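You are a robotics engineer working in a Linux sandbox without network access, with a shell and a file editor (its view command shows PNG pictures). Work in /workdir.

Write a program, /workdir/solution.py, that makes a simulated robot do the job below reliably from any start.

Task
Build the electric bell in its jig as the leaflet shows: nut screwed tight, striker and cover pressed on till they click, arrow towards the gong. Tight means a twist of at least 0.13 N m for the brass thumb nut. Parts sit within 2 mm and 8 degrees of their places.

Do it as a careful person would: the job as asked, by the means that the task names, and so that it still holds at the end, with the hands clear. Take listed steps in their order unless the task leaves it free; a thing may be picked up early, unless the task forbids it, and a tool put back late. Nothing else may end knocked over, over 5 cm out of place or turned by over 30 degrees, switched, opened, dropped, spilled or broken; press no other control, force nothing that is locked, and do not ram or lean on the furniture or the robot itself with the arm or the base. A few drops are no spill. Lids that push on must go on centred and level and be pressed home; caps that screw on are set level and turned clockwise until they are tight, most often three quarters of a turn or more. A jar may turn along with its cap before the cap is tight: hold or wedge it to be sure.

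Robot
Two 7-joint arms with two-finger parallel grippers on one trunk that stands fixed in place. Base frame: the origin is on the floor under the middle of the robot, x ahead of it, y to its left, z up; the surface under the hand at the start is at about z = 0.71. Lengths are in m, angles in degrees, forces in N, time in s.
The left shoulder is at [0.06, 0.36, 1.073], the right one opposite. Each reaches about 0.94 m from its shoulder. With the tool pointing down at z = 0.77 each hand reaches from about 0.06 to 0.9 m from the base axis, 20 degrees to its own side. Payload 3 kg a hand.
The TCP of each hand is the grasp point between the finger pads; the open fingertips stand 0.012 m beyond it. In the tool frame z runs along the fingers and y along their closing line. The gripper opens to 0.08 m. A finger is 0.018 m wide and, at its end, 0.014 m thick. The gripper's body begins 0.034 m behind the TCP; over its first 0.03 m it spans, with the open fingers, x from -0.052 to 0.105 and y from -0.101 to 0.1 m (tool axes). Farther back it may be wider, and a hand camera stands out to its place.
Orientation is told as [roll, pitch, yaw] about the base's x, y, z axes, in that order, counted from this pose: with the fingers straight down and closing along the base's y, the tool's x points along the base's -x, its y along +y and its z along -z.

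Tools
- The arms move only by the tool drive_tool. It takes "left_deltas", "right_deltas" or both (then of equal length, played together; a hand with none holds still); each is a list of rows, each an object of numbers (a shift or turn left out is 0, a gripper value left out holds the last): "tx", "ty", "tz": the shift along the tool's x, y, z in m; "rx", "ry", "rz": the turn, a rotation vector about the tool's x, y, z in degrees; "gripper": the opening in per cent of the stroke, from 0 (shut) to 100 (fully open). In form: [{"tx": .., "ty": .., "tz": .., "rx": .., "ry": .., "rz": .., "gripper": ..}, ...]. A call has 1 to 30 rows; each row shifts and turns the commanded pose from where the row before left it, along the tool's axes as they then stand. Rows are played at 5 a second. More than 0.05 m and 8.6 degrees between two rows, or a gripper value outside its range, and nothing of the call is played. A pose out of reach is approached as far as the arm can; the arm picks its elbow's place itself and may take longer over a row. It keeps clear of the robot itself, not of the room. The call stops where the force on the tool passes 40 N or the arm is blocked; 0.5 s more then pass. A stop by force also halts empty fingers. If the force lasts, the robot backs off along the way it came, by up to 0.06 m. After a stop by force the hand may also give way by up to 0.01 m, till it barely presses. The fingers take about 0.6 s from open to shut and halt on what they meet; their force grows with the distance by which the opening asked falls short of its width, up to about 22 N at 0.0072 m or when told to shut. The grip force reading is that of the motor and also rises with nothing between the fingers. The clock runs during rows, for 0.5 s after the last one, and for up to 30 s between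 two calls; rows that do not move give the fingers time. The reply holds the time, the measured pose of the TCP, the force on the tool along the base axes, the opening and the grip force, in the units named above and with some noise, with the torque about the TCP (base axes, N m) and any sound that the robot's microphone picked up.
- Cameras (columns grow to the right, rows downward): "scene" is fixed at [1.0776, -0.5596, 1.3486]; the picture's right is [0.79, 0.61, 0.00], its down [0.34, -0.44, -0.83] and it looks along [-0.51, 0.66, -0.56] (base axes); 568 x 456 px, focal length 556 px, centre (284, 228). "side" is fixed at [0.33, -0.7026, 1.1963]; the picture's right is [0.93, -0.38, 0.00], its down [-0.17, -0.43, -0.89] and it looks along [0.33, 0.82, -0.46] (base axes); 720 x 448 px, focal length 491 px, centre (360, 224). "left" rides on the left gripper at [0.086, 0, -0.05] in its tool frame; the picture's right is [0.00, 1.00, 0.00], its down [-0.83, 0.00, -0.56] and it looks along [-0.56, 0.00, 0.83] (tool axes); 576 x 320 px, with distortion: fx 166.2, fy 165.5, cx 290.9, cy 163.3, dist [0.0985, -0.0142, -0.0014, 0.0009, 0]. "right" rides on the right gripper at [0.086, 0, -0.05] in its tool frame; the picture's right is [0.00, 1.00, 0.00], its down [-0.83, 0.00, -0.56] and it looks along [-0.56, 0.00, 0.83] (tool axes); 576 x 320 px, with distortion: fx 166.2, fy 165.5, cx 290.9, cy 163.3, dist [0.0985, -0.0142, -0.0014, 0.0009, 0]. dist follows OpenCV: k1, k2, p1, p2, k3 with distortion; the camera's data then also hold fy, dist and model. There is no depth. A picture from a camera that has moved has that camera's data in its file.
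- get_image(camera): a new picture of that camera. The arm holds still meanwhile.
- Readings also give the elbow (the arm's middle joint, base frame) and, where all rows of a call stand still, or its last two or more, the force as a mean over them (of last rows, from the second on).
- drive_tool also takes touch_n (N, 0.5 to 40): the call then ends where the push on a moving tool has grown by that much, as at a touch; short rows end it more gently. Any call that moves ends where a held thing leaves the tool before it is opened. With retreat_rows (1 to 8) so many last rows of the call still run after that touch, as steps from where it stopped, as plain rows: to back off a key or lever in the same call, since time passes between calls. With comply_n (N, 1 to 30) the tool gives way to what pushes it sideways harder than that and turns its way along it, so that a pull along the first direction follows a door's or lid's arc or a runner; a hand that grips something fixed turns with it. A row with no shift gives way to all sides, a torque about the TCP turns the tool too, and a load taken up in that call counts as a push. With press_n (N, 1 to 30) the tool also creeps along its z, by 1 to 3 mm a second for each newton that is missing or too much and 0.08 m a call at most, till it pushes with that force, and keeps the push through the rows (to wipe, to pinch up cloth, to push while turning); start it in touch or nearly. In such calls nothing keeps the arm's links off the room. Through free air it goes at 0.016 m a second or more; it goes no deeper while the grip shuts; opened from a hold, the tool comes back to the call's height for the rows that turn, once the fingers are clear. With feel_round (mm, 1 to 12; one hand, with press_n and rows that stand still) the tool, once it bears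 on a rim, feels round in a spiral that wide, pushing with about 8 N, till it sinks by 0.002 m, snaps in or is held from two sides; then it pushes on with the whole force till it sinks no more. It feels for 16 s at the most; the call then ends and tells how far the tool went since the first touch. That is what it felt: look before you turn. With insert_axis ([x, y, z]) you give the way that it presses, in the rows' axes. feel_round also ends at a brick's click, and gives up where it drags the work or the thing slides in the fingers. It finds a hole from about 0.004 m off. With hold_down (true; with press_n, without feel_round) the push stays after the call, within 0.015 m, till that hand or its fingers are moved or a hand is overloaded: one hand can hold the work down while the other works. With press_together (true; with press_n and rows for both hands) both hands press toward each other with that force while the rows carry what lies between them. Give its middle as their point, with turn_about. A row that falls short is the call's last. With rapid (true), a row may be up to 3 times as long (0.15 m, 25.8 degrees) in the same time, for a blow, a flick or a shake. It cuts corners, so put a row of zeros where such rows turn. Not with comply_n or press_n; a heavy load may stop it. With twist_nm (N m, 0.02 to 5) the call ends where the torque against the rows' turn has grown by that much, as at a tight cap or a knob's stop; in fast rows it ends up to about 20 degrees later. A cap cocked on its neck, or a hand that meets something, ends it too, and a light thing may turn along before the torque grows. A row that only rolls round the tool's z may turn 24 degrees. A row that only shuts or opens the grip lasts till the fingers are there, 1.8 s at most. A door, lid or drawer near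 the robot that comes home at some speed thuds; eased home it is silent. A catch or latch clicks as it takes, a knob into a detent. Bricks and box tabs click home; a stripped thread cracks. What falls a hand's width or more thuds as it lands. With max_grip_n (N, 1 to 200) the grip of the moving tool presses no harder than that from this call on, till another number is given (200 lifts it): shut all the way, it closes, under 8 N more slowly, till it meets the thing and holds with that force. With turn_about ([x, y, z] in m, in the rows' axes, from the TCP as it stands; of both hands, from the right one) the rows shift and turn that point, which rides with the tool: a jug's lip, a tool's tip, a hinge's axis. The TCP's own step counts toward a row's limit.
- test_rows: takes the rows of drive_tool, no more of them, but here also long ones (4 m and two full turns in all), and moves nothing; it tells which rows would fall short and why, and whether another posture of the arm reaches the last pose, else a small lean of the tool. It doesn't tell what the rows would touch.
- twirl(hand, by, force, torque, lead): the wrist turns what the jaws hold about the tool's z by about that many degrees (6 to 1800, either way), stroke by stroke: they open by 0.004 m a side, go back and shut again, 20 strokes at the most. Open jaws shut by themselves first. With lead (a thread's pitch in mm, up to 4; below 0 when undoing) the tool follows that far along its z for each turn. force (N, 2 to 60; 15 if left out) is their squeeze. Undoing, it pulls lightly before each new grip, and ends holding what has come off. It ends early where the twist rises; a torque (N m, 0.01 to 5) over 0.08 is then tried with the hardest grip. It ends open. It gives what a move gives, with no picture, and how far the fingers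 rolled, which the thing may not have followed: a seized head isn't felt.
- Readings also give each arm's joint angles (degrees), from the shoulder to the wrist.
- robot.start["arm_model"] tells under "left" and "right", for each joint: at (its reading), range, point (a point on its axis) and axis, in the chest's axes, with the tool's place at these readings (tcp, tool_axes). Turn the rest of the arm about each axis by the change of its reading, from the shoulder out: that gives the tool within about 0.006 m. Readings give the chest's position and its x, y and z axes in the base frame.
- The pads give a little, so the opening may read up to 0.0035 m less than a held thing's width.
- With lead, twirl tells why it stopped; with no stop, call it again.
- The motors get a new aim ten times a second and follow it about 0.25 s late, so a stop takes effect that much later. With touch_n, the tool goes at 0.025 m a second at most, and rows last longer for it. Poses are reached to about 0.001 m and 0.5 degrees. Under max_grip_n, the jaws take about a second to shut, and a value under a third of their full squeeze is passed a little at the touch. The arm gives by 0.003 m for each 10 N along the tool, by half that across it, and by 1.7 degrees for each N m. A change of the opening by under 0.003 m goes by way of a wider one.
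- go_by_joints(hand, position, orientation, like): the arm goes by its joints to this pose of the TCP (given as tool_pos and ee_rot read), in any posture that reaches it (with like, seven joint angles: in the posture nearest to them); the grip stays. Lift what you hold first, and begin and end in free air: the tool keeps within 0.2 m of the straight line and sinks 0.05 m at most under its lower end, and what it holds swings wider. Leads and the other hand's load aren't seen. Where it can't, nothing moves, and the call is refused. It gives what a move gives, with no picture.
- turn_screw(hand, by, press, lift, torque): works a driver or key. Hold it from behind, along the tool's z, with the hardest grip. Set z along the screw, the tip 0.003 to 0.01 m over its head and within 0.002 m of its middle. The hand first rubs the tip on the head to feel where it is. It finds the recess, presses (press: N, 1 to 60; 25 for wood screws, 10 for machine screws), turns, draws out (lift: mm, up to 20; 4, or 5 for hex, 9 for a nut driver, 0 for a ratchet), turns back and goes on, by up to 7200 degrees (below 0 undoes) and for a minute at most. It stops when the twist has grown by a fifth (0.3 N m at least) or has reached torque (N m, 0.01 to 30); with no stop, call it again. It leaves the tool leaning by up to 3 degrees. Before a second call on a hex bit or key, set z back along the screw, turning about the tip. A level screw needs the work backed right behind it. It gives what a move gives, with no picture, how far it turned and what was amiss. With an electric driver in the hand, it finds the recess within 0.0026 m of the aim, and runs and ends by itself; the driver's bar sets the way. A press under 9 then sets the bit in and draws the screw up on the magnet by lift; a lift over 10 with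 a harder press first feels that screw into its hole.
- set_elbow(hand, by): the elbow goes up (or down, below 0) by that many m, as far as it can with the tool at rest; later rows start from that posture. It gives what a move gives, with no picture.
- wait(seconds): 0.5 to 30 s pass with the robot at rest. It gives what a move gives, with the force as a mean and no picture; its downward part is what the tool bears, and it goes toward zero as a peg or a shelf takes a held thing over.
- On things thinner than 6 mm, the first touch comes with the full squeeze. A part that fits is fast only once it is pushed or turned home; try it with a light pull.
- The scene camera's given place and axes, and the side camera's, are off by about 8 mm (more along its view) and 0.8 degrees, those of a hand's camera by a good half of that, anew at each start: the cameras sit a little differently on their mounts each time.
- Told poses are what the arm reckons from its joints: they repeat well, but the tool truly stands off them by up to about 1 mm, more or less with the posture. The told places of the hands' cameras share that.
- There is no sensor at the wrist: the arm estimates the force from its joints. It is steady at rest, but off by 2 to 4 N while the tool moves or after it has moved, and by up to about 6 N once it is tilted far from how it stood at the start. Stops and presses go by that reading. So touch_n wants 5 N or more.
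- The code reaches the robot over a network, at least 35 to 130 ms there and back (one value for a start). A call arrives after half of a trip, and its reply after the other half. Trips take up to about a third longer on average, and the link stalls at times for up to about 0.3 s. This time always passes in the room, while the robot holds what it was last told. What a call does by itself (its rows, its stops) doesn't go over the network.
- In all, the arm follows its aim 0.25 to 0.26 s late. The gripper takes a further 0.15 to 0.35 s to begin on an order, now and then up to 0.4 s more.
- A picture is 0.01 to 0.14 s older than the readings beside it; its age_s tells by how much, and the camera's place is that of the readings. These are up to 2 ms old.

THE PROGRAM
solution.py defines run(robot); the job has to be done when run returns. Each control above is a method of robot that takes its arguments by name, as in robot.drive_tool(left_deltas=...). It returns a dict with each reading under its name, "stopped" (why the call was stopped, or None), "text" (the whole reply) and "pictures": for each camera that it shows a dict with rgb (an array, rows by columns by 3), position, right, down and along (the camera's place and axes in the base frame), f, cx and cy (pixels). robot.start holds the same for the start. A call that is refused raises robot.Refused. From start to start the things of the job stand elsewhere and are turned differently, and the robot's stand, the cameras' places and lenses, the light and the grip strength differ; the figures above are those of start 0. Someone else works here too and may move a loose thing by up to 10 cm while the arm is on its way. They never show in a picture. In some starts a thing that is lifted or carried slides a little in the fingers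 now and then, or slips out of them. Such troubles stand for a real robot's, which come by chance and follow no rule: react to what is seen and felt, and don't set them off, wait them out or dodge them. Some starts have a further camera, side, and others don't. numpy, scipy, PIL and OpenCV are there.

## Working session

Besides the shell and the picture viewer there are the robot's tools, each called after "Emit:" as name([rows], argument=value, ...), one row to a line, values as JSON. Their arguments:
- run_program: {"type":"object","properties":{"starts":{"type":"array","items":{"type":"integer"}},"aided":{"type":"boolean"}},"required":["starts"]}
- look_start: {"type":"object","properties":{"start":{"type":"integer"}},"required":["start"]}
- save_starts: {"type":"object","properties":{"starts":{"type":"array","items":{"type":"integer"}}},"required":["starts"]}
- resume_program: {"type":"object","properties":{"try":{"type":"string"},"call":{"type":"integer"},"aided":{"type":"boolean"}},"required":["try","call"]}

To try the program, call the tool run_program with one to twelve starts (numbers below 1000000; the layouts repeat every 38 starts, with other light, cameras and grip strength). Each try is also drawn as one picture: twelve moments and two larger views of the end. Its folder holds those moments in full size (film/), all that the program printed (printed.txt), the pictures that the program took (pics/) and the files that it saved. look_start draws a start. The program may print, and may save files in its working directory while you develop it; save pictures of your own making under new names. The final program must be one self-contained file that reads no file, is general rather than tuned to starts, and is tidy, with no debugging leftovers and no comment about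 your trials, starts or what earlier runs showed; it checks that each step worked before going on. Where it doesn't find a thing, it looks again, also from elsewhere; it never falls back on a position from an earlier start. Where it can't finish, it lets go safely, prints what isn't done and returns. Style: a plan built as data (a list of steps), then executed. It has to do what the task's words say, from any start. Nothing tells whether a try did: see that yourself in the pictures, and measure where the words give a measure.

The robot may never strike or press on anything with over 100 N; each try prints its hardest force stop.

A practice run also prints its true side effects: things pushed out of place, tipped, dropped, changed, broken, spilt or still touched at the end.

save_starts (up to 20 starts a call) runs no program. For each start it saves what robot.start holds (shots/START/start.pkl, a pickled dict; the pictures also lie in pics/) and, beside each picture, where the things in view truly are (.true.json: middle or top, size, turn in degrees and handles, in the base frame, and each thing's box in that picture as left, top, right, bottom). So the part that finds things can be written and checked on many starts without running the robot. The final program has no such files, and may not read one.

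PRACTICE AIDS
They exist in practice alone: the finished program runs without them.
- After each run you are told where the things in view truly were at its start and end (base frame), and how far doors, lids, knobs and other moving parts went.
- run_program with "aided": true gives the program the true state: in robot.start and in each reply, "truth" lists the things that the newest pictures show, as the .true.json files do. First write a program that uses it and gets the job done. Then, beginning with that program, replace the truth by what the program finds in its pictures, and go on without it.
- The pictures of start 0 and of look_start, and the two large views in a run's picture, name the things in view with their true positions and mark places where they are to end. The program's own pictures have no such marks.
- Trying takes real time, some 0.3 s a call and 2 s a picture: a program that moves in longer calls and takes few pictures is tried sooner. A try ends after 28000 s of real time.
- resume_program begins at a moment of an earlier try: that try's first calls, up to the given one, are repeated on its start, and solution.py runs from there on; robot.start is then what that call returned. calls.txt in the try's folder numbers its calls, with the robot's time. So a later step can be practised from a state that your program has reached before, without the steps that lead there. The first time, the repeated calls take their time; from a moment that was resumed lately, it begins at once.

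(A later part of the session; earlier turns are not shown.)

```bash
cd /workdir && cat src/j_job.py
```

```text
# ---------------------------------------------------------------- the job

# seat: the part's place in the jig's frame. rise: how far over it the part is free of what it goes on.
# short: how far over it the fingers let go. enough: a part that has come down this far is well on.
# lean, facings, gap: how far the hand may lean there, how the wrist may be turned, and by how much the fingers open.
# top, spread: the height at which fingertips can press on the part, and their opening for that.
Step = namedtuple('Step', 'part seat rise short enough lean facings gap top spread finish')
PLAN = [Step('yoke', (YOKE_X, 0, 8), 6, 0, 3, 20, (180, 0), 17, 29, 20, 'set'),
        Step('coil', (YOKE_X, 15, 15.8), 21.2, 11.5, 14, 10, (180, 0), 7, 19, 10, 'set'),
        Step('coil', (YOKE_X, -15, 15.8), 21.2, 11.5, 14, 10, (180, 0), 7, 19, 10, 'set'),
        Step('spacer', (STUD_X, 0, 8), 29.5, 0, 5, 10, (180, 0, 90), 10, 18, 8, 'set'),
        Step('gong', (STUD_X, 0, 10.5), 12, 0, 4, 10, (180, 0), 8, 16.7, 9, 'set'),
        Step('nut', (STUD_X, 0, 27.5), 10, 0, 8, 0, (90, 180, 0), 8, 13.8, 0, 'screw'),
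        Step('striker', (PILLAR_X, 0, 38), 6.5, 0, 4, 20, (180, 0, 90, 270), 8, 11.6, 0, 'click'),
        Step('cover', (COVER_X, 0, 8), 42, 0, 6, 20, (180, 0, 90, 270), 8, 47, 0, 'click')]
ACTIONS, SETBACKS = 250, 15                            # at most so many in all, and so many in one step
PITCH, THREAD_TURNS, TIGHT = 1, 5.5, (0.18, 0.18, 0.18, 0.16, 0.16, 0.14, 0.14, 0.14)      # mm, turns, N m asked for in turn
Move = namedtuple('Move', 'action thing hand first second')


def fit_in_hand(kind, view, held, clue):
    """How a part truly sits between the pads, where it may have swivelled or slid, most likely downwards; and how well that fits."""
    x, z, turn = np.mgrid[-14:15:2, -8:15:2, -36:37:6].reshape(3, -1)
    poses, down = view.tool @ stack(np.c_[x, 0 * x, z], turn[:, None] * EY) @ held, -view.tool[2, :3] * (1, 0, 1)

    def scores(poses, count):
        moves = inv(view.tool) @ poses
        slides = carry(moves, kind.middle[None])[:, 0] - carry(held, kind.middle)
        odd = norm(slides - np.maximum(slides @ unit(down), 0)[:, None] * unit(down))
        swivels = np.degrees(np.abs(np.arctan2(*(moves @ inv(held))[:, 0, [2, 0]].T)))
        return kind.rate(poses, [clue], count)[0] - seen * (0.5 * np.tanh(0.2 * odd + 0.06 * swivels) + 0.15 * (norm(slides) > 1.5))

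    seen = kind.rate((view.tool @ held)[None], [clue])[1][0]
    starts = [view.tool @ held, *poses[distinct(kind, poses, scores(poses, 100), 2, 4)]]
    fits = np.array([refine(kind, at, [view], (2, 1.5, 1.5), (slack, 0.5, slack, 0.3, slack, 0.3), PILLAR, axes=view.tool[:3, :3])[0]
                     for at, slack in zip(starts, (0.3, 0.8, 0.8, 0.8, 0.8))])
    log('  in hand', (scores(fits, 200) / seen).round(2))  #dev
    best = fits[(scores(fits, 200) + 0.1 * seen * (np.arange(len(fits)) == 0)).argmax()]
    return inv(view.tool) @ best, kind.rate(best[None], [clue])[0][0] / max(seen, 1)


class Fitter(Bench):
    """Carries out the steps of the plan."""

    def __init__(self, robot):
        super().__init__(robot)
        self.chosen = {}                                  # the part that each step works with
        self.troubles = {step: [] for step in PLAN}       # what has gone wrong in it, and with which hand

    @property
    def todo(self):
        return [step for step in PLAN if step not in self.chosen or not self.chosen[step].built]

    def work(self):
        """Work at the first step that isn't done, till none is left or one will not come right."""
        for _ in range(ACTIONS):
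            if not self.todo or len(self.troubles[self.todo[0]]) > SETBACKS:
                break
            step = self.todo[0]
            if step not in self.chosen:
                spare = [thing for thing in self.things if thing.kind.name == step.part and thing not in self.chosen.values()]
                self.chosen[step] = max(spare, key=lambda thing: thing.at[2, 2] if thing.found else -2)
            try:
                self.advance(step, self.chosen[step])
            except (Setback, self.robot.Refused) as trouble:
                if str(trouble) not in dict(self.troubles[step]):
                    print('%s: %s' % (step.part, trouble))
                self.troubles[step].append((str(trouble), self.active))
                log('SETBACK', trouble)  #dev
                self.recover(step, self.chosen[step])

    def advance(self, step, thing):
        """Do the next thing that brings a step nearer to its end."""
        log('ADVANCE', step.part, 't%d' % self.active.reading['time'], 'found' * bool(thing.found), 'seated' * bool(thing.seated), None if thing.at is None else (thing.middle.round(1), round(angle(thing.at[:3, 2], EZ))))  #dev
        lost = [other for other in self.loose if not other.found and (other is thing or not other.sought)]
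        if self.active.thing:
            self.unload(self.active)
        elif thing.seated:
            self.secure(step, thing, self.active)
        elif lost:
            self.seek(lost[0])
        else:
            move = self.next_move(step, thing)
            subject = move.thing if move and thing.witness else thing
            hand = move.hand if move else min(self.nearest(thing), key=lambda hand: hand is thing.witness)
            log('  move', move and (move.action.__name__, move.thing.kind.name, move.hand.side))  #dev
            if subject.witness is not hand:
                self.study(subject, hand)
            else:
                self.use(hand)
                move.action(step, *move[1:])

    def recover(self, step, thing):
        """Take note if a part has left the fingers. Have things looked at anew: after several setbacks also the part
        that was set in before, and the whole bench."""
        hand, count, before = self.active, len(self.troubles[step]), PLAN[PLAN.index(step) - 1]
        if hand.thing:
            hand.grip(0)
            if not hand.holds:
                hand.thing.put(raised(hand.tool @ hand.held, min(20 - hand.tool[2, 3], 0)), False)
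                thing.seated = hand.thing is thing and norm((thing.middle - step.seat)[:2]) < 50
                hand.thing = None
                hand.grip(hand.width + 4)
        elif count % 5 == 0 and not thing.seated:
            thing.put(None, False)
        if count % 3 == 0 and before.finish == 'set' and not thing.seated:
            self.chosen[before].built = False
        for other in self.loose:
            other.witness = None

    def next_move(self, step, thing):
        """Build a part in if it can be taken well; else move it, or what is in the way, into the open; else push it there."""
        hands = [(hand, (hand is not self.active) + sum(0.5 for _, which in self.troubles[step] if which is hand)) for hand in self.hands]

        def direct(*without):
            return building_grip(step, thing.kind, thing.at, hands, self.clutter(thing, *without))

        def indirect(*without):
            clutter = self.clutter(thing, *without)
            return clearing_move(thing.kind, thing.at, hands, clutter, lambda at: building_grip(step, thing.kind, at, hands, clutter))

        def pushing(*without):
            return pushing_move(thing.kind, thing.at, hands, self.clutter(thing, *without))

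        def make_room(way):
            spots = [thing.middle, np.array(step.seat)]
            near = [t for t in self.loose if t.found and t is not thing and t.kind.name in PINCHES and norm(t.middle - spots).min() < 170]
            for other in sorted(near, key=lambda t: norm(t.middle - spots).min() - 2 * t.kind.radius):
                if way(other) and (found := clearing_move(other.kind, other.at, hands, self.clutter(other), avoid=spots)):
                    return Move(self.shift, other, *found[1:])
            return None

        if found := direct():
            return Move(self.build_in, thing, *found[1:])
        if thing.moves and thing.at[2, 2] > 0.9 and (move := make_room(direct)):
            return move
        if found := indirect():
            return Move(self.shift, thing, *found[1:])
        if move := make_room(direct) or make_room(indirect):
            return move
        if found := pushing():
            return Move(self.push, thing, *found[1:])
        return make_room(pushing)

    def close_in(self, thing, hand, tool, opening):
        """Bring the fingers to a pose beside a part, after a last look at it. Gives the pose, set right by that look."""
        at = thing.at
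        self.shunned.append(tool)
        hand.travel(backed(tool, APPROACH), self.clutter(), opening)
        view = hand.look()
        self.review([view])
        if thing.witness is not hand:
            raise Setback('the %s is not where it was' % thing.kind.name)
        thing.at = refine(thing.kind, at, thing.views + [view], (1.5, 1.5), (1, 1, 0.2, 0.2, 0.2, 3), BOARD + self.solids(thing))[0]
        log('  last look', thing.middle - carry(at, thing.kind.middle), rotvec(thing.at @ inv(at)))  #dev
        tool = thing.at @ inv(at) @ tool
        if self.clutter(thing).hand_room(np.array(between(hand.goal, tool, 10, 8)), opening, 0).min() < -3:
            raise Setback('something has come between the hand and the %s' % thing.kind.name)
        if hand.ease(tool, 3) > 3:
            hand.back_off(APPROACH)
            raise Setback('the fingers met something on their way to the %s' % thing.kind.name)
        return tool

    def pick(self, thing, hand, grip):
        """Take a part up."""
        log('  grip cost %.1f pinch %d turn %d lean %d aside %d gap %d width %.1f' % tuple(grip[k] for k in ('cost', 'pinch', 'turn', 'lean', 'aside', 'gap', 'width')), 'z', (thing.at @ grip['pose'])[:3, 2])  #dev
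        opening = min(grip['width'] + grip['gap'], 80)
        tool = self.close_in(thing, hand, thing.at @ grip['pose'], opening)
        hand.grip(0)
        if not max(grip['width'] - 6.5, 2) < hand.opening < grip['width'] + 3:
            hand.grip(opening)
            hand.back_off(APPROACH)
            raise Setback('the grip on the %s did not close as it should' % thing.kind.name)
        hand.thing, hand.width, hand.held = thing, hand.opening, pose((inv(hand.tool) @ tool)[:3, 3] * (1, 0, 1)) @ inv(grip['pose'])
        thing.put(thing.at, False)
        hand.rise(APPROACH, self.clutter())

    def regard(self, hand):
        """Look at what the hand holds, and past it. Gives the view, and whether the part still sits well between the pads."""
        view, kind, before = hand.look(), hand.thing.kind, hand.held
        hand.check_hold()
        hand.held, fit = fit_in_hand(kind, view, before, self.clues([view])[0])
        view.hand += [s.moved(hand.held) for s in kind.solids]
        self.review([view])
        return view, fit > -0.1 and abs(carry(hand.held - before, kind.middle)[0]) < 6

    def let_go(self, hand, at, gap):
        """Take the push off a part, so that the hand doesn't sink, then open the fingers and back off."""
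        hand.drive([hand.tool])
        hand.grip(hand.opening + gap)
        hand.thing.put(at)
        hand.thing = None
        hand.back_off(APPROACH)

    def set_down(self, hand, place):
        """Put what the hand holds down gently."""
        log('  set down at', carry(place, hand.thing.kind.middle), 'tilt', angle(place[:3, 2], EZ))  #dev
        hand.travel(raised(place, 20) @ inv(hand.held), self.clutter())
        self.regard(hand)
        tool = raised(place, -hand.thing.kind.clearance(place[None], GROUND)[0]) @ inv(hand.held)
        if self.clutter().hand_room(tool[None], hand.opening, 1, hand.load)[0] < -4:
            raise Setback('there is no room to set the %s down' % hand.thing.kind.name)
        hand.ease(raised(tool, -1.5), 1.5, 6)
        hand.thing.moves += 1
        self.let_go(hand, hand.tool @ hand.held, 10)

    def unload(self, hand):
        """Set a part down in the open as it hangs, else where it came from."""
        kind, clutter = hand.thing.kind, self.clutter()
        stand, spots = grounded(kind, (hand.tool @ hand.held)[None])[0], free_spots(kind, hand.tool[:3, 3], clutter)
        ways = placings(hand, stand, inv(hand.held), min(hand.opening + 10, 80), spots, clutter)
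        self.set_down(hand, ways[0][1] if ways else hand.thing.at)

    def shift(self, step, thing, hand, grip, place):
        self.pick(thing, hand, grip)
        self.set_down(hand, place)

    def push(self, step, thing, hand, first, last):
        way = (last - first)[:3, 3]
        left = hand.ease(shifted(self.close_in(thing, hand, first, 0), way), 4, 9)
        thing.put(shifted(thing.at, way - left * unit(way)))
        hand.back_off(APPROACH)

    def build_in(self, step, thing, hand, grip, seat):
        self.pick(thing, hand, grip)
        hand.clicks = 0
        seat = self.insert(step, hand, seat)
        thing.seated, thing.presses, thing.felt = True, 0, np.inf
        if step.finish == 'screw':
            hand.thing = None
            thing.put(seat)
            self.screw(thing, hand, seat)
        else:
            self.let_go(hand, seat, step.gap)
            if step.finish == 'click':
                self.press(step, thing, hand)

    def insert(self, step, hand, seat):
        """Lower a held part on to its seat, feeling for it if need be. Gives the seat as it was seen."""
        for _ in range(3):
            hand.travel(raised(seat, step.rise + 10) @ inv(hand.held), self.clutter())
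            view, firm = self.regard(hand)
            seen = self.jig_shift([view]) @ seat
            goal = seen @ inv(hand.held)
            log('  seat seen off by', (seen - seat)[:3, 3], 'lean', angle(goal[:3, 2], -EZ))  #dev
            room = self.clutter().hand_room(raised(goal, step.enough)[None], hand.opening, 0)[0]
            if angle(goal[:3, 2], -EZ) > step.lean + 15 or room < -1 or not firm and len(self.troubles[step]) < 5:
                raise Setback('the %s has slid too far in the fingers' % step.part)
            hand.move(raised(goal, step.rise + 5), 4)
            hand.ease(raised(goal, step.short or -1.5), 1.2, 8)
            log('  inserted, left', (hand.tool - goal)[:3, 3])  #dev
            if (hand.tool - goal)[2, 3] > step.enough and hand.holds:
                hand.press(12, feel_round=3)
                log('  felt, left', (hand.tool - goal)[:3, 3])  #dev
            hand.check_hold()
            if (hand.tool - goal)[2, 3] <= step.enough:
                return seen
            hand.move(raised(hand.goal, 12), 4)
        raise Setback('the %s does not go on' % step.part)

    def reach_over(self, step, hand, point, opening):
        """Bring the hand, upright, over a point."""
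        clutter = self.clutter()
        tools = np.array([pose(point) @ spin(facing) @ DOWN for facing in step.facings])
        costs = strain(hand, tools, clutter) + angle(tools[:, :3, 0], hand.tool[:3, 0]) / 90
        hand.travel(raised(tools[costs.argmin()], 20), clutter, opening)
        return tools[costs.argmin()]

    def press(self, step, thing, hand):
        """Press a part home with the fingertips; one that clicks, harder if it hasn't yet."""
        tool = self.reach_over(step, hand, carry(thing.at, (0, 0, step.top + TIP)), step.spread)
        hand.ease(raised(tool, step.seat[2] - thing.at[2, 3] - 2), 1.5, 6)
        for force in (20, 30) if step.finish == 'click' else (10,):
            hand.press(force)
            log('  pressed', force, (hand.tool - tool)[:3, 3], 'clicks', hand.clicks)  #dev
            if hand.clicks:
                break
        thing.fast, thing.presses = hand.clicks > 0, thing.presses + 1
        thing.felt = abs(hand.tool[2, 3] - TIP - step.top - step.seat[2])
        hand.back_off(APPROACH)

    def screw(self, thing, hand, seat):
        """Run the nut that is between the fingers down its thread, stroke by stroke, and twist it tight."""
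        thing.presses += 1
        axis, level, turned = seat[:3, 3] * (1, 1, 0), seat[2, 3] + 15.5, 0

        def upright(lift=0):
            along = hand.goal[:3, 0]
            return pose(axis + (level + lift) * EZ, (0, 0, np.degrees(np.arctan2(-along[1], -along[0])))) @ DOWN

        def roll(degrees):
            count = int(abs(degrees) // 23) + 1
            hand.drive([hand.goal @ spin(degrees * k / count) for k in range(1, count + 1)])

        while turned < 360 * THREAD_TURNS:
            hand.grip(0)
            if hand.opening < 15:
                hand.grip(28)
                raise Setback('the nut is not between the fingers')
            stroke = np.clip(min(hand.roll_room()[0] - 20, 360 * THREAD_TURNS + 1 - turned), 8, 250)
            start, turns = raised(hand.goal, -1.2 if turned < 360 else -0.5), np.linspace(0, stroke, int(stroke // 8.4) + 2)[1:]
            hand.drive([nudged(start, np.array([0, 0, -PITCH * turn / 360, 0, 0, -turn]), axis) for turn in turns])
            turned += stroke
            hand.grip(28)
            hand.drive(between(hand.goal, upright(max(4.5 - PITCH * turned / 360, 0)), 4, 4))
            roll(30 - hand.roll_room()[1] if turned < 360 * THREAD_TURNS else (hand.roll_room()[0] - hand.roll_room()[1]) / 2)
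        proofs = 0
        for torque in TIGHT:
            hand.note(self.robot.twirl(hand=hand.side, by=240, force=60, torque=torque, lead=PITCH))
            proofs = proofs + 1 if 'torque asked for' in hand.reading['text'] else 0
            hand.drive(between(hand.goal, upright(), 4, 4))
            if proofs == 2:
                break
        thing.fast = proofs > 0
        hand.back_off(APPROACH)

    def seat_fit(self, step, thing, hand):
        """A part's pose at its seat, as seen from two sides, or None if it isn't there."""
        kind, seat = thing.kind, pose(step.seat)
        thing.put(seat)
        views = self.inspect(thing, hand)
        clues = self.clues(views, thing)
        turns = [pose(kind.middle, turn) @ pose(-kind.middle) for turn in ((0, 0, 0), (0, 0, 90), (0, 0, 180), (180, 0, 0), (127.3, 127.3, 0))]
        fits = []
        for turn in turns[:5 if step.part in ('coil', 'nut') else 3 if step.part == 'cover' else 1]:
            poses = np.array([raised(seat, up) @ turn for up in range(-1, 14)])
            start = poses[kind.rate(poses, clues)[0].argmax()]
            fits.append(refine(kind, start, views, (2, 1.5, 1.5), (1, 1, 1, 2, 2, 4), PILLAR + self.solids(thing))[0])
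        total, seen = kind.rate(np.array(fits), clues)
        best = (total - 0.15 * seen[0] * (np.arange(len(fits)) > 0)).argmax()
        at = inv(self.jig_shift(views)) @ fits[best]
        log('  seat fit', (total / seen).round(2), (at - seat)[:3, 3], rotvec(at), 'raw', (fits[best] - seat)[:3, 3])  #dev
        del clues
        self.review(views)
        return at if total[best] > (-0.15 if thing.fast else 0.03) * seen[best] else None

    def secure(self, step, thing, hand):
        """See how a part sits in its seat, and make it fast or press it down if it needs that."""
        seat, at = pose(step.seat), self.seat_fit(step, thing, hand)
        if at is None:
            thing.seated = thing.found = False
            raise Setback('the %s is not in its seat' % step.part)
        thing.at = min(at @ thing.kind.twins, key=lambda at: norm(rotvec(at)))
        off = (thing.at - seat)[:3, 3]
        askew = angle(thing.at[:3, 2], EZ) if thing.kind.turned else norm(rotvec(thing.at))
        home = min(off[2], thing.felt) < 1.5 + thing.presses and norm(off[:2]) < 2.5 and askew < 8
        if home and (thing.fast or step.finish == 'set' or step.finish == 'click' and thing.presses > 1):
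            thing.at, thing.built = seat, True
        elif thing.fast and thing.presses > 2:
            raise Setback('the %s is fast but does not sit right' % step.part)
        elif askew > 20 or thing.presses > (2 if step.finish == 'click' else 0) and step.finish != 'screw':
            thing.seated = False
        elif step.finish == 'screw':
            hand.ease(self.reach_over(step, hand, thing.at[:3, 3] + (0, 0, 15), 30), 2)
            self.screw(thing, hand, raised(thing.at, -off[2]))
        else:
            self.press(step, thing, hand)

    def finish(self):
        """Put down whatever is still held, and take the hand away."""
        for action in (self.unload, self.lower, self.park):
            try:
                if self.active and (self.active.thing or action == self.park):
                    action(self.active)
            except (Setback, self.robot.Refused) as trouble:
                print(trouble)

    def lower(self, hand):
        hand.ease(raised(hand.goal, BENCH_Z - hand.goal[2, 3]), 4)
        self.let_go(hand, hand.tool @ hand.held, 10)


def run(robot):
    fitter = Fitter(robot)
    for vary in (0, 0.5, 0.5):
        try:
            fitter.start(vary)
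        except (Setback, robot.Refused) as trouble:
            print(trouble)
            continue
        fitter.work()
        break
    fitter.finish()
    print('Not done: ' + ', '.join(step.part for step in fitter.todo) if fitter.todo else 'The bell is built.')
```

```bash
cd /workdir && cat src/f_hand.py src/e_map.py
```

```text
# ---------------------------------------------------------------- one hand

ROW = 'tx', 'ty', 'tz', 'rx', 'ry', 'rz'
FOREARM = (310, 0), (230, 0), (160, 40), (80, 68), (0, 78), (0, 0)       # balls that fill it: how far back and aside
CRUISE = 85                                            # the tool's least height on longer ways
READY = pose((600, 0, 1100)) @ DOWN                    # high over the bench, in the robot's frame
GIVE = 0.3                                             # how far the arm gives for each newton
FELL_SHORT = 'the hand fell short of its aim'


class Setback(Exception):
    """Something did not go as planned; the step starts over."""


def partway(a, b, shares):
    step = np.r_[b[:3, 3] - a[:3, 3], rotvec(b @ inv(a))]
    return [nudged(a, step * share, a[:3, 3]) for share in shares]


def between(a, b, millimetres, degrees):
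    """Poses on the straight way from a to b, b included."""
    distance, turn = apart(a, b)
    count = max(1, int(np.ceil(max(distance / millimetres, turn / degrees))))
    return partway(a, b, np.arange(1, count + 1) / count)


def line(corners, millimetres, degrees):
    return [p for a, b in zip(corners, corners[1:]) if max(apart(a, b)) > 0.01 for p in between(a, b, millimetres, degrees)]


def backed(tool, distance):
    return tool @ pose((0, 0, -distance))


def raised(p, distance):
    return shifted(p, (0, 0, distance))


class Hand:
    """One arm with its gripper and camera. Poses are in the jig's frame, as this arm reckons it."""

    def __init__(self, robot, side):
        self.robot, self.side = robot, side
        self.chain = Chain(robot.start, side)
        self.reading = robot.start
        self.aim = tool_pose(robot.start, side)
        self.mount = inv(self.aim) @ camera_pose(robot.start['pictures'][side])
        self.jig = np.eye(4)
        self.thing = self.held = None                     # what it carries, and that thing's pose in the tool's frame
        self.width = 0                                    # the opening with which it took hold
        self.clicks = 0

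    @property
    def tool(self):
        return inv(self.jig) @ tool_pose(self.reading, self.side)

    @property
    def goal(self):
        return inv(self.jig) @ self.aim

    @property
    def opening(self):
        return 1000 * self.reading[self.side + '_gripper_width']

    @property
    def joints(self):
        return np.array(self.reading[self.side + '_joint angles'])

    @property
    def holds(self):
        return self.opening > self.width / 2

    @property
    def load(self):
        return None if self.thing is None else carry(self.held, self.thing.kind.feet)

    def note(self, reading):
        """Take in the reply to a move."""
        self.reading, self.aim = reading, tool_pose(reading, self.side)
        self.clicks += any(line.startswith('heard') and ('snap' in line or 'click' in line) for line in reading['text'].splitlines())

    def drive(self, poses, opening=None, **options):
        """Play one row for each pose. Gives the reason for a stop, if there was one."""
        for first in range(0, len(poses), 30):
            aims = [self.aim] + [self.jig @ target for target in poses[first:first + 30]]
            steps = [inv(a) @ b for a, b in zip(aims, aims[1:])]
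            rows = [dict(zip(ROW, np.r_[step[:3, 3] / 1000, rotvec(step)].round(7).tolist())) for step in steps]
            if opening is not None:
                rows[0]['gripper'] = float(np.clip(opening / 0.8, 0, 100))
            self.note(self.robot.drive_tool(**{self.side + '_deltas': rows}, **options))
            if self.reading['stopped'] or 'press_n' in options:
                return self.reading['stopped']
            if max(apart(self.aim, aims[-1])) > 6:
                return FELL_SHORT
            self.aim, = partway(aims[-1], self.aim, [0.35])               # the arm's steady error is learnt bit by bit
        return None

    def move(self, target, pace=40, **options):
        """Go straight to a pose, by so many millimetres a row."""
        stop = self.drive(between(self.goal, target, pace, 8), **options)
        if stop:
            raise Setback(stop)

    def ease(self, target, pace, force=7):
        """Go gently towards a pose, till something is in the way. Gives the distance that is left."""
        way = unit((target - self.goal)[:3, 3])
        for push in (force, force + 2):
            stop = self.drive(between(self.goal, target, pace, 4), touch_n=push)
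            left = (target - self.tool)[:3, 3] @ way
            if not stop or left < 1.5:
                break
        return left

    def press(self, force, **options):
        """Push straight down with some force, then take the push off again."""
        down = -self.tool[2, :3]
        self.drive([self.goal] * 6, press_n=force, insert_axis=down.round(4).tolist(), **options)
        tool, push = self.tool, max(self.reading[self.side + '_wrist_force'][2], 0)
        self.aim = raised(self.aim, -GIVE * push)
        self.drive([tool])

    def grip(self, opening):
        self.drive([self.goal], opening)

    def check_hold(self):
        if not self.holds:
            raise Setback('the %s has left the fingers' % self.thing.kind.name)

    def back_off(self, distance):
        self.drive(between(self.goal, backed(self.goal, distance), 8, 8))

    def swing_to(self, place):
        """Go by the joints to a high pose in the robot's frame, and into the posture that the plans reckon with."""
        like = self.chain.solve(place[None])[0][0]
        turn = Rotation.from_matrix((place @ DOWN)[:3, :3]).as_euler('xyz', degrees=True)
        try:
            self.note(self.robot.go_by_joints(hand=self.side, position=(place[:3, 3] / 1000).tolist(),
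                                              orientation=turn.tolist(), like=like.tolist()))
        except self.robot.Refused:
            log('  swing refused')  #dev
            self.move(inv(self.jig) @ place, 45)

    def roll_room(self):
        """How far the wrist can still roll about the tool's z, forwards and backwards."""
        rooms = self.chain.high[6] - self.joints[6], self.joints[6] - self.chain.low[6]
        return rooms if self.chain.sense > 0 else rooms[::-1]

    def look(self):
        self.reading = self.robot.wait(seconds=0.5)
        picture = self.robot.get_image(camera=self.side)['pictures'][self.side]
        view = View(picture, tool_pose(self.reading, self.side), self.opening)
        view.put(self.tool, self.mount)
        return view

    def arm_room(self, joints, clutter):
        """How far the forearm and the wrist keep from everything, the other arm's column too, in each posture."""
        _, points, axes = self.chain.forward(joints)
        axes = axes * self.chain.sense
        balls = [points[:, 4] - back * axes[:, 4] + aside * axes[:, 5] for back, aside in FOREARM]
        balls += [points[:, 6] - back * axes[:, 6] for back in (90, 130)]
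        across = norm((points[:, 4] - points[:, 0] * (1, -1, 1))[:, :2]) - 270
        return np.minimum(clutter.ball_room(carry(inv(self.jig), np.stack(balls, 1)), 52), across)

    def postures(self, tools, clutter, seeds=None):
        """Postures for tool poses, and their room to the joint limits and to things; below 0 where the arm can't be."""
        joints, room = self.chain.solve(self.jig @ tools, seeds)
        return joints, np.minimum(room, self.arm_room(joints, clutter) - 6)

    def cramped(self, target, clutter):
        """Whether the forearm would come close to something at a near pose, with the elbow as it now stands."""
        return self.arm_room(self.chain.solve(self.jig @ target[None], self.joints[None], rounds=5)[0], clutter)[0] < 18

    def straighten(self, target, clutter):
        """Bring an elbow that has wandered aside back up, before going down to a pose."""
        like = self.chain.solve(self.aim[None])[0][0]
        if np.abs(like - self.joints).max() > (5 if self.cramped(target, clutter) else 30):
            sweep = inv(self.jig) @ self.chain.forward(np.linspace(self.joints, like, 12))[0]
            log('  straighten', self.joints.round(), like.round(), 'sweep', norm(sweep[:, :3, 3] - sweep[0, :3, 3]).max().round(), (sweep[:, 2, 3] - sweep[0, 2, 3]).min().round())  #dev
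            if clutter.hand_room(sweep, self.opening, 8, self.load).min() > 6:
                self.swing_to(self.aim)

    def above(self, low, level, clutter, opening):
        """A pose at some level with a clear straight way from a lower one, or None; it slants away from the leaflet if need be."""
        for aside in (0, 30, 80, 160):
            high = shifted(low, (aside, 0, level - low[2, 3]))
            rooms = clutter.hand_room(np.array([low, *between(low, high, 10, 4)]), opening, 2, self.load)
            if rooms.min() > min(rooms[0] - 1, 0):
                return high
        return None

    def rise(self, distance, clutter):
        """Go up a little, or else backwards."""
        high = self.above(self.goal, self.goal[2, 3] + distance, clutter, self.opening)
        self.move(backed(self.goal, distance) if high is None else high, 8)

    def withdraw(self, clutter):
        """Go a little way towards the high pose over the bench, or else up."""
        target = shifted(self.goal, 40 * unit((inv(self.jig) @ READY - self.goal)[:3, 3]))
        if clutter.hand_room(np.array(between(self.goal, target, 5, 8)), self.opening, 4, self.load).min() > 2:
            self.move(target, 10)
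        elif self.goal[2, 3] < 2 * CRUISE:
            self.rise(30, clutter)

    def route(self, target, clutter, opening):
        """A clear way to a pose, as the part up and across and the part down; straight if that is free. Or None."""
        start = self.goal
        low = min(start[2, 3], target[2, 3])
        if clutter.hand_room(target[None], opening, 1, self.load)[0] < 0:
            return None
        for lift in (None, 0, 30, 70, 130, 200, 300):
            ends = [start, target]
            if lift is None and (norm((start - target)[:2, 3]) > 70 and low < CRUISE or self.cramped(target, clutter)):
                continue
            if lift is not None:
                ends = [self.above(end, max(end[2, 3], min(max(low, CRUISE) + lift, 400)), clutter, opening) for end in ends]
                if any(end is None for end in ends):
                    continue
            joints, room = self.postures(np.array(ends), clutter)
            joints[0] = self.chain.solve(self.jig @ ends[0][None], wrist=self.joints[6])[0][0]
            count = int(max(apart(*ends)[0] / 30, np.abs(joints[1] - joints[0]).max() / 6)) + 1
            share = np.linspace(0, 1, count + 1)[1:, None]
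            seeds = joints[0] + (joints[1] - joints[0]) * share
            across = inv(self.jig) @ self.chain.forward(seeds)[0]
            across[:, :3, 3] = ends[0][:3, 3] + (ends[1] - ends[0])[:3, 3] * share
            across[-1] = ends[1]
            joints, rooms = self.postures(across, clutter, seeds)
            if min(room[1], rooms.min()) < 0 or self.arm_room(joints, clutter).min() < (18 if lift is None and count < 5 else 45):
                continue
            if clutter.hand_room(np.array(line([ends[0], *across], 10, 4) or ends), opening, 8, self.load).min() > 6:
                return line([start, ends[0], *across], 45, 8.4) or [ends[1]], line([ends[1], target], 45, 8.4)
        return None

    def travel(self, target, clutter, opening=None):
        """Go to a pose by a clear way, first undoing an upper arm that has twisted far round."""
        if abs(self.joints[2]) > 80:
            log('  twisted', self.joints)  #dev
            self.follow(inv(self.jig) @ READY, clutter)
            self.swing_to(READY)
        self.follow(target, clutter, opening)

    def follow(self, target, clutter, opening=None):
        """Go to a pose by a clear way, and feel for obstacles on its last, low part."""
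        legs = self.route(target, clutter, self.opening if opening is None else opening)
        if legs is None:
            log('  no way from', self.goal[:3].round(2).tolist(), 'to', target[:3].round(2).tolist(), self.joints)  #dev
            self.withdraw(clutter)
            raise Setback('no clear way for the %s hand' % self.side)
        stop = None
        for way in legs:
            high = max([k + 1 for k, p in enumerate(way) if p[2, 3] > CRUISE - 1], default=0)
            stop = stop or self.drive(way[:high], opening) or self.drive(way[high:], opening, touch_n=12)
            if not stop and way is legs[0] and self.goal[2, 3] > CRUISE - 1:
                self.straighten(target, clutter)
        if not stop and max(apart(self.tool, target)) > 2.5:
            stop = self.drive(between(self.goal, target, 20, 8), touch_n=12)
        if stop == FELL_SHORT:
            self.withdraw(clutter)
        if stop:
            raise Setback(stop)

    def facing(self, spot, heading, lean, distance):
        """The tool pose that has the camera look at a spot, heading that way and leaning that far from straight down."""
        camera = spin(heading - 90) @ pose(turn=(180 + lean, 0, 0)) @ spin(180)
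        return backed(pose(spot) @ camera, distance) @ inv(self.mount)
# ---------------------------------------------------------------- what stands where, for keeping clear

MAP_LOW, MAP_SIZE = np.array([-750, -450]), np.array([1500, 1150])


def stamp(heights, solids):
    """Raise a height map (one cell a millimetre) to the tops of some solids."""
    for solid in solids:
        low = np.clip(np.floor(solid.corners[:, :2].min(0) - MAP_LOW), 0, MAP_SIZE - 1).astype(int)
        high = np.clip(np.ceil(solid.corners[:, :2].max(0) - MAP_LOW), 0, MAP_SIZE - 1).astype(int) + 1
        x, y = np.ogrid[low[0]:high[0], low[1]:high[1]]
        top, bottom = np.inf, -np.inf
        for a, b, c, d in solid.planes:
            level = -(a * (x + MAP_LOW[0]) + b * (y + MAP_LOW[1]) + d) / (c if abs(c) > 1e-6 else 1e-6)
            top, bottom = (np.minimum(top, level), bottom) if c > -1e-6 else (top, np.maximum(bottom, level))
        patch = heights[low[0]:high[0], low[1]:high[1]]
        patch[:] = np.where(top >= bottom, np.maximum(patch, top), patch)
    return heights


def height(heights, points):
    cells = np.clip(np.rint(points[..., :2] - MAP_LOW).astype(int), 0, MAP_SIZE - 1)
    return heights[cells[..., 0], cells[..., 1]]


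def outer_points(solids, spacing):
    shape = Shape(solids, spacing)
    return np.vstack([shape.corners, shape.points, skin(solids, spacing)[0]])


GROUND = stamp(np.full(MAP_SIZE, BENCH_Z, np.float32), BOARD + FITTINGS + BASE)
ROOM = stamp(GROUND.copy(), FURNITURE)
PALM_POINTS = outer_points(PALM, 14)
FINGER_POINTS = np.vstack([outer_points(FINGER[:1], 3.5), outer_points(FINGER[1:], 6)])
PALM_CORNERS, FINGER_CORNERS = (np.vstack([s.corners for s in solids]) for solids in (PALM, FINGER))
TIP_POINTS = np.array([(x, y, TIP) for x in np.linspace(-9, 9, 5) for y in np.linspace(0, 14.5, 4)])


class Clutter:
    """The room with some loose things in it, and the tool poses at which a grip has gone wrong."""

    def __init__(self, solids, overhangs, shunned):
        self.heights, self.overhangs, self.shunned = stamp(ROOM.copy(), solids), overhangs, shunned
        self.grown = {}

    def room(self, points, margin):
        """The least height of some points over whatever lies within a margin of them."""
        if margin not in self.grown:
            form = cv2.MORPH_ELLIPSE if margin < 12 else cv2.MORPH_RECT
            self.grown[margin] = cv2.dilate(self.heights, cv2.getStructuringElement(form, (2 * margin + 1,) * 2)).astype(np.float16)
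        room = points[..., 2] - height(self.grown[margin], points)
        for solid in self.overhangs:
            near = points[..., 0] < solid.corners[:, 0].max() + margin + 12
            room[near] = np.minimum(room[near], 10 * (solid.gap(points[near]) - margin))
        return room.min(-1)

    def ball_room(self, centres, radius):
        """How far each row of balls keeps from everything."""
        under = centres[:, :, None] + radius * unit([(0, 0, -1), (1, 0, -1), (0, 1, -1), (-1, 0, -1), (0, -1, -1)])
        sides = [solid.distance(centres).min(1) - radius for solid in FURNITURE + self.overhangs]
        return np.min([self.room(under.reshape(len(centres), -1, 3), 8), *sides], 0)

    def finger_room(self, tools, opening, margin, points=FINGER_POINTS):
        side = tools[:, None, :3, 1] * np.reshape(opening, (-1, 1, 1)) / 2
        return np.minimum(*(self.room(carry(tools, points * (1, sign, 1)) + sign * side, margin) for sign in (1, -1)))

    def hand_room(self, tools, opening, margin, load=None):
        """The least height of the hand, and of the points it carries, over things near it, for each tool pose."""
        room = np.minimum(self.finger_room(tools, opening, margin), self.room(carry(tools, PALM_POINTS), margin + 6) - 1)
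        return room if load is None else np.minimum(room, self.room(carry(tools, load), margin))
```

```bash
cd /workdir && cat src/h_grip.py
```

```text
# ---------------------------------------------------------------- ways to take hold of a part

ALL_ROUND = range(0, 360, 15)
BOTH_WAYS = 0, 180


def endways(z):
    return pose((0, 0, z), np.c_[EY, EZ, EX])


# Faces that the pads can pinch: a frame in the part, turns of the closing line from that frame's y, half the faces'
# width, their lower and upper end, and whether the part can be built in when held there.
PINCHES = {'yoke': [(pose(), BOTH_WAYS, 3.5, 11, 28, True), (pose(), BOTH_WAYS, 5.8, 0, 7.8, False),
                    (pose(), (90, 270), 22, 0, 7.8, False), (endways(3.9), BOTH_WAYS, 9, -5.8, 5.8, False)],
           'coil': [(pose(), ALL_ROUND, 2, 0, 19, True), (endways(9.5), BOTH_WAYS, 8, -8, 8, False)],
           'spacer': [(pose(), ALL_ROUND, 0, 0, 18, True), (endways(9), BOTH_WAYS, 6, -6, 6, False)],
           'gong': [(pose(), ALL_ROUND, 0, 0, 9, True)],
           'nut': [(pose(), ALL_ROUND, 0, 0, 11.3, True), (endways(6.9), BOTH_WAYS, 5, -5, 5, False)],
           'striker': [(pose(), BOTH_WAYS, 5.9, 0, 11.6, True), (pose(), (90, 270), 15, 4.2, 11.6, True),
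                       (pose((25, 0, 0)), BOTH_WAYS, 9, 2, 3.4, False)],
           'cover': [(pose(), (0, 90, 180, 270), 12, 0, 47, True)]}
GRIP = np.dtype([('pose', float, (4, 4)), ('stand', float, (4, 4)), ('width', float), ('gap', float), ('cost', float),
                 ('turn', int), ('lean', int), ('aside', float), ('pinch', int), ('final', bool)])


def seen_from(poses, points, axis):
    """One coordinate of some points in each of many frames."""
    return np.float32(poses[:, :3, axis]) @ np.float32(points.T) - np.float32((poses[:, :3, axis] * poses[:, :3, 3]).sum(1))[:, None]


@lru_cache
def pad_places(half, low, high):
    """Tool poses, for a closing line along y, whose pads cover enough of a face; with leans, side shifts and costs."""
    face = np.array([(x, 0, z) for x in np.linspace(-half, half, 1 + int(half)) for z in np.arange(low + 0.5, high, 1 + (high > 40))])
    wide = 6 if half < 14 else 15
    leans, asides, depths = np.mgrid[-180:180:5, -wide:wide + 1:3, -8:(high - low) / 2 + 10:1.0].reshape(3, -1)
    poses = stack(np.tile((0, 0, (low + high) / 2), (len(leans), 1)), leans[:, None] * EY) @ DOWN
    poses = poses @ stack(-np.c_[asides, 0 * asides, depths], np.zeros((len(leans), 3)))
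    x, z = (seen_from(poses, face, k) for k in (0, 2))
    under = (np.abs(x) < 8.7) & (z > -6) & (z < TIP)
    cover = np.hypot(*((np.where(under, k, -99).max(1) - np.where(under, k, 99).min(1)).clip(0) for k in (x, z)))
    sunk = np.where(under, TIP - z, 0).max(1)
    costs = 0.35 * np.maximum(12 - cover, 0) + 0.35 * np.maximum(9 - sunk, 0) + 0.12 * np.abs(asides) + 0.03 * np.abs(depths - 3)
    good = (cover > 3.5) & (sunk > 3.5)
    return poses[good], leans[good], asides[good], costs[good]


def grips_on(kind, at, clutter):
    """The grips on a lying part that leave the fingertips and the corners of the hand room."""
    found = []
    for number, (frame, turns, half, low, high, final) in enumerate(PINCHES[kind.name]):
        poses, leans, asides, costs = pad_places(half, low, high)
        band = carry(inv(frame), kind.outside)
        band = band[(band[:, 2] > low - 0.1) & (band[:, 2] < high + 0.1)]
        for turn in turns:
            across = carry(spin(-turn), band)
            width = 2 * across[np.abs(across[:, 0]) < 9, 1].max()
            grips = np.zeros(len(poses), GRIP)
            grips['pose'], grips['lean'], grips['aside'] = frame @ spin(turn) @ poses, leans, asides
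            grips['width'], grips['turn'], grips['pinch'], grips['final'], grips['cost'] = width, turn, number, final, costs
            rise = at[2, :3] @ grips['pose'][:, :3, :3]
            grips = grips[(rise[:, 2] < -0.45) & (np.abs(rise[:, 1]) < 0.7)]
            side, out, ahead = (seen_from(grips['pose'], kind.feet, k) for k in range(3))
            grips = grips[~((abs(side) < 10.5) & (ahead < TIP + 1) & (abs(out) > width / 2 + 1.5) | (ahead < -30)).any(1)]
            grips = grips[clutter.room(carry(at @ grips['pose'], PALM_CORNERS), 7) > 1.3]
            extra = np.full(len(grips), np.inf)
            for gap, margin, fine in ((5, 1, 2.5), (8, 2, 0.8), (14, 3, 0)):
                room = np.min([clutter.finger_room(at @ grips['pose'], min(width + g, 80), margin, TIP_POINTS) for g in (0, gap)], 0)
                cost = np.where(room > 0.8, fine + 0.4 * np.maximum(2.5 - room, 0), np.inf)
                grips['gap'][cost < extra] = min(gap, 80 - width)
                extra = np.minimum(cost, extra)
            grips['cost'] += extra
            found.append(grips[np.isfinite(extra)])
    grips = np.concatenate(found)
    for tool in clutter.shunned:
        changes = inv(tool) @ at @ grips['pose']
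        grips['cost'] += 2.5 * ((norm(changes[:, :3, 3]) < 15) & (changes[:, 1, 1] > 0.9) & (changes[:, 2, 2] > 0.98))
    return grips


def shortlist(at, grips, clutter, count=60):
    """The cheapest grip from each direction, if the whole hand has room for it; so many at most."""
    grips = grips[np.argsort(grips['cost'])[:np.isfinite(grips['cost']).sum()]]
    grips = grips[np.sort(np.unique(grips[['turn', 'lean', 'pinch']], return_index=True)[1])]
    kept = grips[:0]
    for first in range(0, len(grips), count):
        some = grips[first:first + count]
        rooms = [clutter.hand_room(backed(at @ some['pose'], back), some['width'] + some['gap'], 1) for back in (0, 15, 30, APPROACH)]
        kept = np.concatenate([kept, some[np.min(rooms, 0) > 0.3]])
        if len(kept) >= count:
            break
    return kept


APPROACH = 45                                          # the hand comes at a part from this far back


def strain(hand, tools, clutter):
    """A cost for tool poses that grows near the arm's limits and is infinite beyond them."""
    room = hand.postures(tools, clutter)[1]
    return np.where(room > 4, np.maximum(25 - room, 0) / 10, np.inf)


def reach_cost(hand, tools, clutter):
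    return np.maximum(strain(hand, tools, clutter), strain(hand, backed(tools, APPROACH), clutter))


def building_grip(step, kind, at, hands, clutter):
    """The best (cost, hand, grip, seat) for taking a part and building it in at one go, or None."""
    grips = grips_on(kind, at, clutter)
    grips = grips[(np.abs(grips['lean']) <= step.lean) & grips['final'] & ((grips['aside'] == 0) | (step.lean > 0))]
    best = None
    for facing in step.facings:
        seats = pose(step.seat) @ stack(np.zeros((len(grips), 3)), (facing - grips['turn'])[:, None] * EZ)
        fits = kind.turned | ((facing - grips['turn']) % (360 // len(kind.twins)) == 0)
        some = grips[fits]
        tools = raised(seats[fits], step.short) @ some['pose']
        room = np.min([clutter.finger_room(tools, np.minimum(some['width'] + g, 80), 2, TIP_POINTS) for g in (0, step.gap - 1)], 0)
        some['cost'] += np.where(room > 1, 0.08 * np.abs(some['lean']) + 0.1 * np.abs(some['aside']), np.inf)
        some = shortlist(at, some, clutter)
        if not len(some):
            continue
        seats = pose(step.seat) @ stack(np.zeros((len(some), 3)), (facing - some['turn'])[:, None] * EZ)
        tools = raised(seats, step.short) @ some['pose']
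        free = clutter.hand_room(tools, np.minimum(some['width'] + step.gap - 1, 80), 1) > 0.3
        for hand, extra in hands:
            costs = np.where(free, some['cost'], np.inf) + extra + 0.4 * step.facings.index(facing)
            costs += reach_cost(hand, at @ some['pose'], clutter) + reach_cost(hand, tools, clutter)
            k = costs.argmin()
            if costs[k] < (best[0] if best else np.inf):
                best = costs[k], hand, some[k], seats[k]
    return best


# ---------------------------------------------------------------- putting a part down where it can be taken better

RIGHTS_ITSELF = {'yoke': 17, 'coil': 26, 'spacer': 22, 'nut': 28, 'gong': 25, 'striker': 12, 'cover': 20}   # from such a tilt


def grounded(kind, turns):
    """Poses with the given turns that stand a part on the floor z = 0, its middle over the origin."""
    stands = turns.copy()
    stands[:, :3, 3] = -turns[:, :3, :3] @ kind.middle
    stands[:, 2, 3] = -(np.float32(turns[:, 2, :3]) @ np.float32(kind.feet.T)).min(1)
    return stands


def standing(kind, grips, up, slack):
    """Poses that stand a part with some direction up, but for a tilt that spares the hand; and whether the hand has room."""
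    along = (swing(up, EZ) @ grips['pose'])[:, :3, 2]
    tilts = unit(np.cross(along, -EZ)) * np.minimum(slack, angle(along, -EZ))[:, None]
    stands = grounded(kind, stack(0 * tilts, tilts) @ swing(up, EZ))
    rise = (stands @ grips['pose'])[:, 2]
    rise[:, 1] = -np.abs(rise[:, 1])
    fingers = (rise[:, :3] @ FINGER_CORNERS.T).min(1) + rise[:, 1] * (grips['width'] / 2 + 4) + rise[:, 3]
    return stands, (fingers > 1.5) & ((rise[:, :3] @ PALM_CORNERS.T).min(1) + rise[:, 3] > 5)


def free_spots(kind, near, clutter, avoid=()):
    """Level spots with room all round for a part, and far from some places; each with a cost."""
    spots = np.mgrid[-220:320:10., -70:220:10., :1].reshape(3, -1).T
    spots[:, 2] = height(clutter.heights, spots).round()
    room = np.zeros(len(spots))
    for level in (0, BENCH_Z):
        flat = (np.abs(clutter.heights - level) < 0.5).astype(np.uint8)
        room = np.maximum(room, height(cv2.distanceTransform(flat, cv2.DIST_L2, 5), spots))
    costs = np.maximum(kind.radius + 35 - room, 0) / 8 + norm(spots - near) / 400 + norm(spots) / 400 - spots[:, 2] / 30
    costs += sum(np.maximum(170 - norm(spots - place), 0) / 15 for place in avoid)
    costs[room < kind.radius + 4] = np.inf
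    found = []
    while len(found) < 6 and np.isfinite(costs.min()):
        found.append((costs.min(), spots[costs.argmin()]))
        costs[norm(spots - found[-1][1]) < 45] = np.inf
    return found


def placings(hand, stand, grip, opening, spots, clutter):
    """The (cost, pose) of each way to set a held part down at one of some spots; a lying part best has its top to the robot."""
    if not spots:
        return []
    costs = np.repeat([cost for cost, _ in spots], 12)
    places = np.array([pose(spot) @ spin(turn) @ stand for _, spot in spots for turn in range(0, 360, 30)])
    free = np.min([clutter.hand_room(backed(places @ grip, back), opening, 3) for back in (0, 20, APPROACH)], 0) > 0.5
    costs = np.where(free, costs + (1 + places[:, 1, 2]) / 2 + reach_cost(hand, places @ grip, clutter), np.inf)
    return [(costs[k], places[k]) for k in np.argsort(costs) if np.isfinite(costs[k])]


def setting_moves(kind, at, ups, tilt, hands, spots, clutter):
    """The (cost, hand, grip, place) of ways to set a part down with one of some directions up, best first."""
    grips, moves = grips_on(kind, at, clutter), []
    fines = np.full(len(grips), np.inf)
    for up in ups:
        for share in (1, 0.7, 0.4, 0):
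            stands, fits = standing(kind, grips, up, share * tilt)
            fits &= 2.5 * share ** 2 < fines
            grips['stand'][fits], fines[fits] = stands[fits], 2.5 * share ** 2
    grips['cost'] += fines + 0.01 * angle((at @ grips['pose'])[:, :3, 2], -EZ)
    grips = shortlist(at, grips, clutter)
    for hand, extra in hands if len(grips) else ():
        costs = grips['cost'] + extra + reach_cost(hand, at @ grips['pose'], clutter)
        for k in np.argsort(costs)[:min(5, np.isfinite(costs).sum())]:
            ways = placings(hand, grips[k]['stand'], grips[k]['pose'], min(grips[k]['width'] + 10, 80), spots, clutter)
            moves += [(costs[k] + cost, hand, grips[k], place) for cost, place in ways]
    return sorted(moves, key=itemgetter(0))


def clearing_move(kind, at, hands, clutter, suits=lambda rest: True, avoid=()):
    """The best (cost, hand, grip, place) for moving a part into the open, or None.

    If it can be, the part is stood upright in a pose that suits. Else it goes, on its side if it is upside down,
    to where it can be stood up."""
    middle = carry(at, kind.middle)
    spots = free_spots(kind, middle, clutter, avoid)
    rests = [up @ twin[:3, :3].T for up in kind.rests[:, 2, :3] for twin in kind.twins]
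    ups = [carry(spin(turn), up) for up in rests for turn in (range(0, 360, 15) if kind.turned else [0])]

    def lying_up(p):
        return max(ups, key=lambda up: up @ p[2, :3])

    def standing_moves(start):
        return setting_moves(kind, start, rests[:len(kind.twins)], RIGHTS_ITSELF[kind.name], hands, spots, clutter)

    moves, test, tried = standing_moves(at), suits, []
    if not moves:
        test, others = standing_moves, [spot for spot in spots if norm(spot[1] - middle) > 35]
        if at[2, 2] < -0.5:
            moves = setting_moves(kind, at, [up for up in ups if abs(up[2]) < 0.5], 12, hands, others, clutter)
        moves = moves or setting_moves(kind, at, [lying_up(at)], 8, hands, others, clutter)
    for move in moves:
        spot, turn = carry(move[3], kind.middle), swing(move[3][:3, :3] @ lying_up(move[3]), EZ) @ move[3]
        rest = shifted(grounded(kind, turn[None])[0], (*spot[:2], height(clutter.heights, spot)))
        if len(tried) < 15 and all(max(apart(rest, other)) > 40 for other in tried):
            if test(max(rest @ kind.twins, key=lambda at: round(at[2, 2], 3))):
                return move
            tried.append(rest)
    return moves[0] if moves else None


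def pushing_move(kind, at, hands, clutter):
    """The best (cost, hand, first pose, last pose) for pushing a part into the open with shut fingers, or None."""
    feet, middle = carry(at, kind.feet), carry(at, kind.middle)
    floor = feet[:, 2].min()
    turns = np.array([spin(heading) @ pose(turn=(side, lean, 0)) @ DOWN
                      for heading in range(0, 360, 15) for lean in (-45, -30, -15, 0, 15, 28) for side in (-20, 0, 20)])
    tips = carry(turns, np.vstack([TIP_POINTS, TIP_POINTS * (1, -1, 1)]))
    tall = cv2.distanceTransform((clutter.heights < 60).astype(np.uint8), cv2.DIST_L2, 5)
    steep = cv2.distanceTransform((clutter.heights < floor + 4).astype(np.uint8), cv2.DIST_L2, 5)
    moves = []
    for heading in range(0, 360, 15):
        way, across = spin(heading)[:3, :2].T
        for length in (25, 45, 70):
            end = middle + length * way
            swept = np.vstack([feet + k * way for k in range(3, length + 1, 6)])
            if (height(clutter.heights, swept) > swept[:, 2] + 2).mean() > 0.002 or end[1] < -80:
                break
            gain = sum(min(height(far, end), most) - min(height(far, middle), most) for far, most in ((tall, 150), (steep, 50)))
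            for aside in (-8, 0, 8):
                ahead = feet[np.abs((feet - middle) @ across - aside) < 20]
                tools = turns.copy()
                tools[:, :3, 3] = (((ahead @ way).min() - 3 - (tips @ way).max(1))[:, None] * way + (middle @ across + aside) * across
                                   + (floor + 2.5 - tips[..., 2].min(1))[:, None] * EZ - TIP * (turns[:, :3, 2] @ across)[:, None] * across)
                tools = tools[(clutter.room(carry(tools, PALM_CORNERS), 7) > 1.3) & (clutter.finger_room(tools, 0, 2, TIP_POINTS) > 1)]
                costs = angle(tools[:, :3, 2], -EZ) / 40 + np.abs(tools[:, 2, 1]) * 2 + 2 * np.maximum(-tools[:, :3, 2] @ way, 0)
                moves += [(cost + abs(aside) / 8 - gain / 15, tool, (length + 3) * way) for cost, tool in zip(costs, tools) if gain > 10]
    moves.sort(key=itemgetter(0))
    for first in range(0, len(moves), 200):
        costs, tools, ways = (np.array(part) for part in zip(*moves[first:first + 200]))
        backs = backed(tools, APPROACH)
        for share in (0, 0.3, 0.6, 1):
            for some in (tools, (tools + backs) / 2, backs):
                ok = np.flatnonzero(np.isfinite(costs))
                costs[ok[clutter.hand_room(stack(share * ways[ok], 0 * ways[ok]) @ some[ok], 0, 1) < 0.3]] = np.inf
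        ok = np.isfinite(costs)
        if ok.any():
            tools, ends = tools[ok], stack(ways[ok], 0 * ways[ok]) @ tools[ok]
            totals = [costs[ok] + extra + reach_cost(hand, tools, clutter) + reach_cost(hand, ends, clutter) for hand, extra in hands]
            which, k = np.unravel_index(np.argmin(totals), np.shape(totals))
            if np.isfinite(totals[which][k]):
                return totals[which][k], hands[which][0], tools[k], ends[k]
    return None
```

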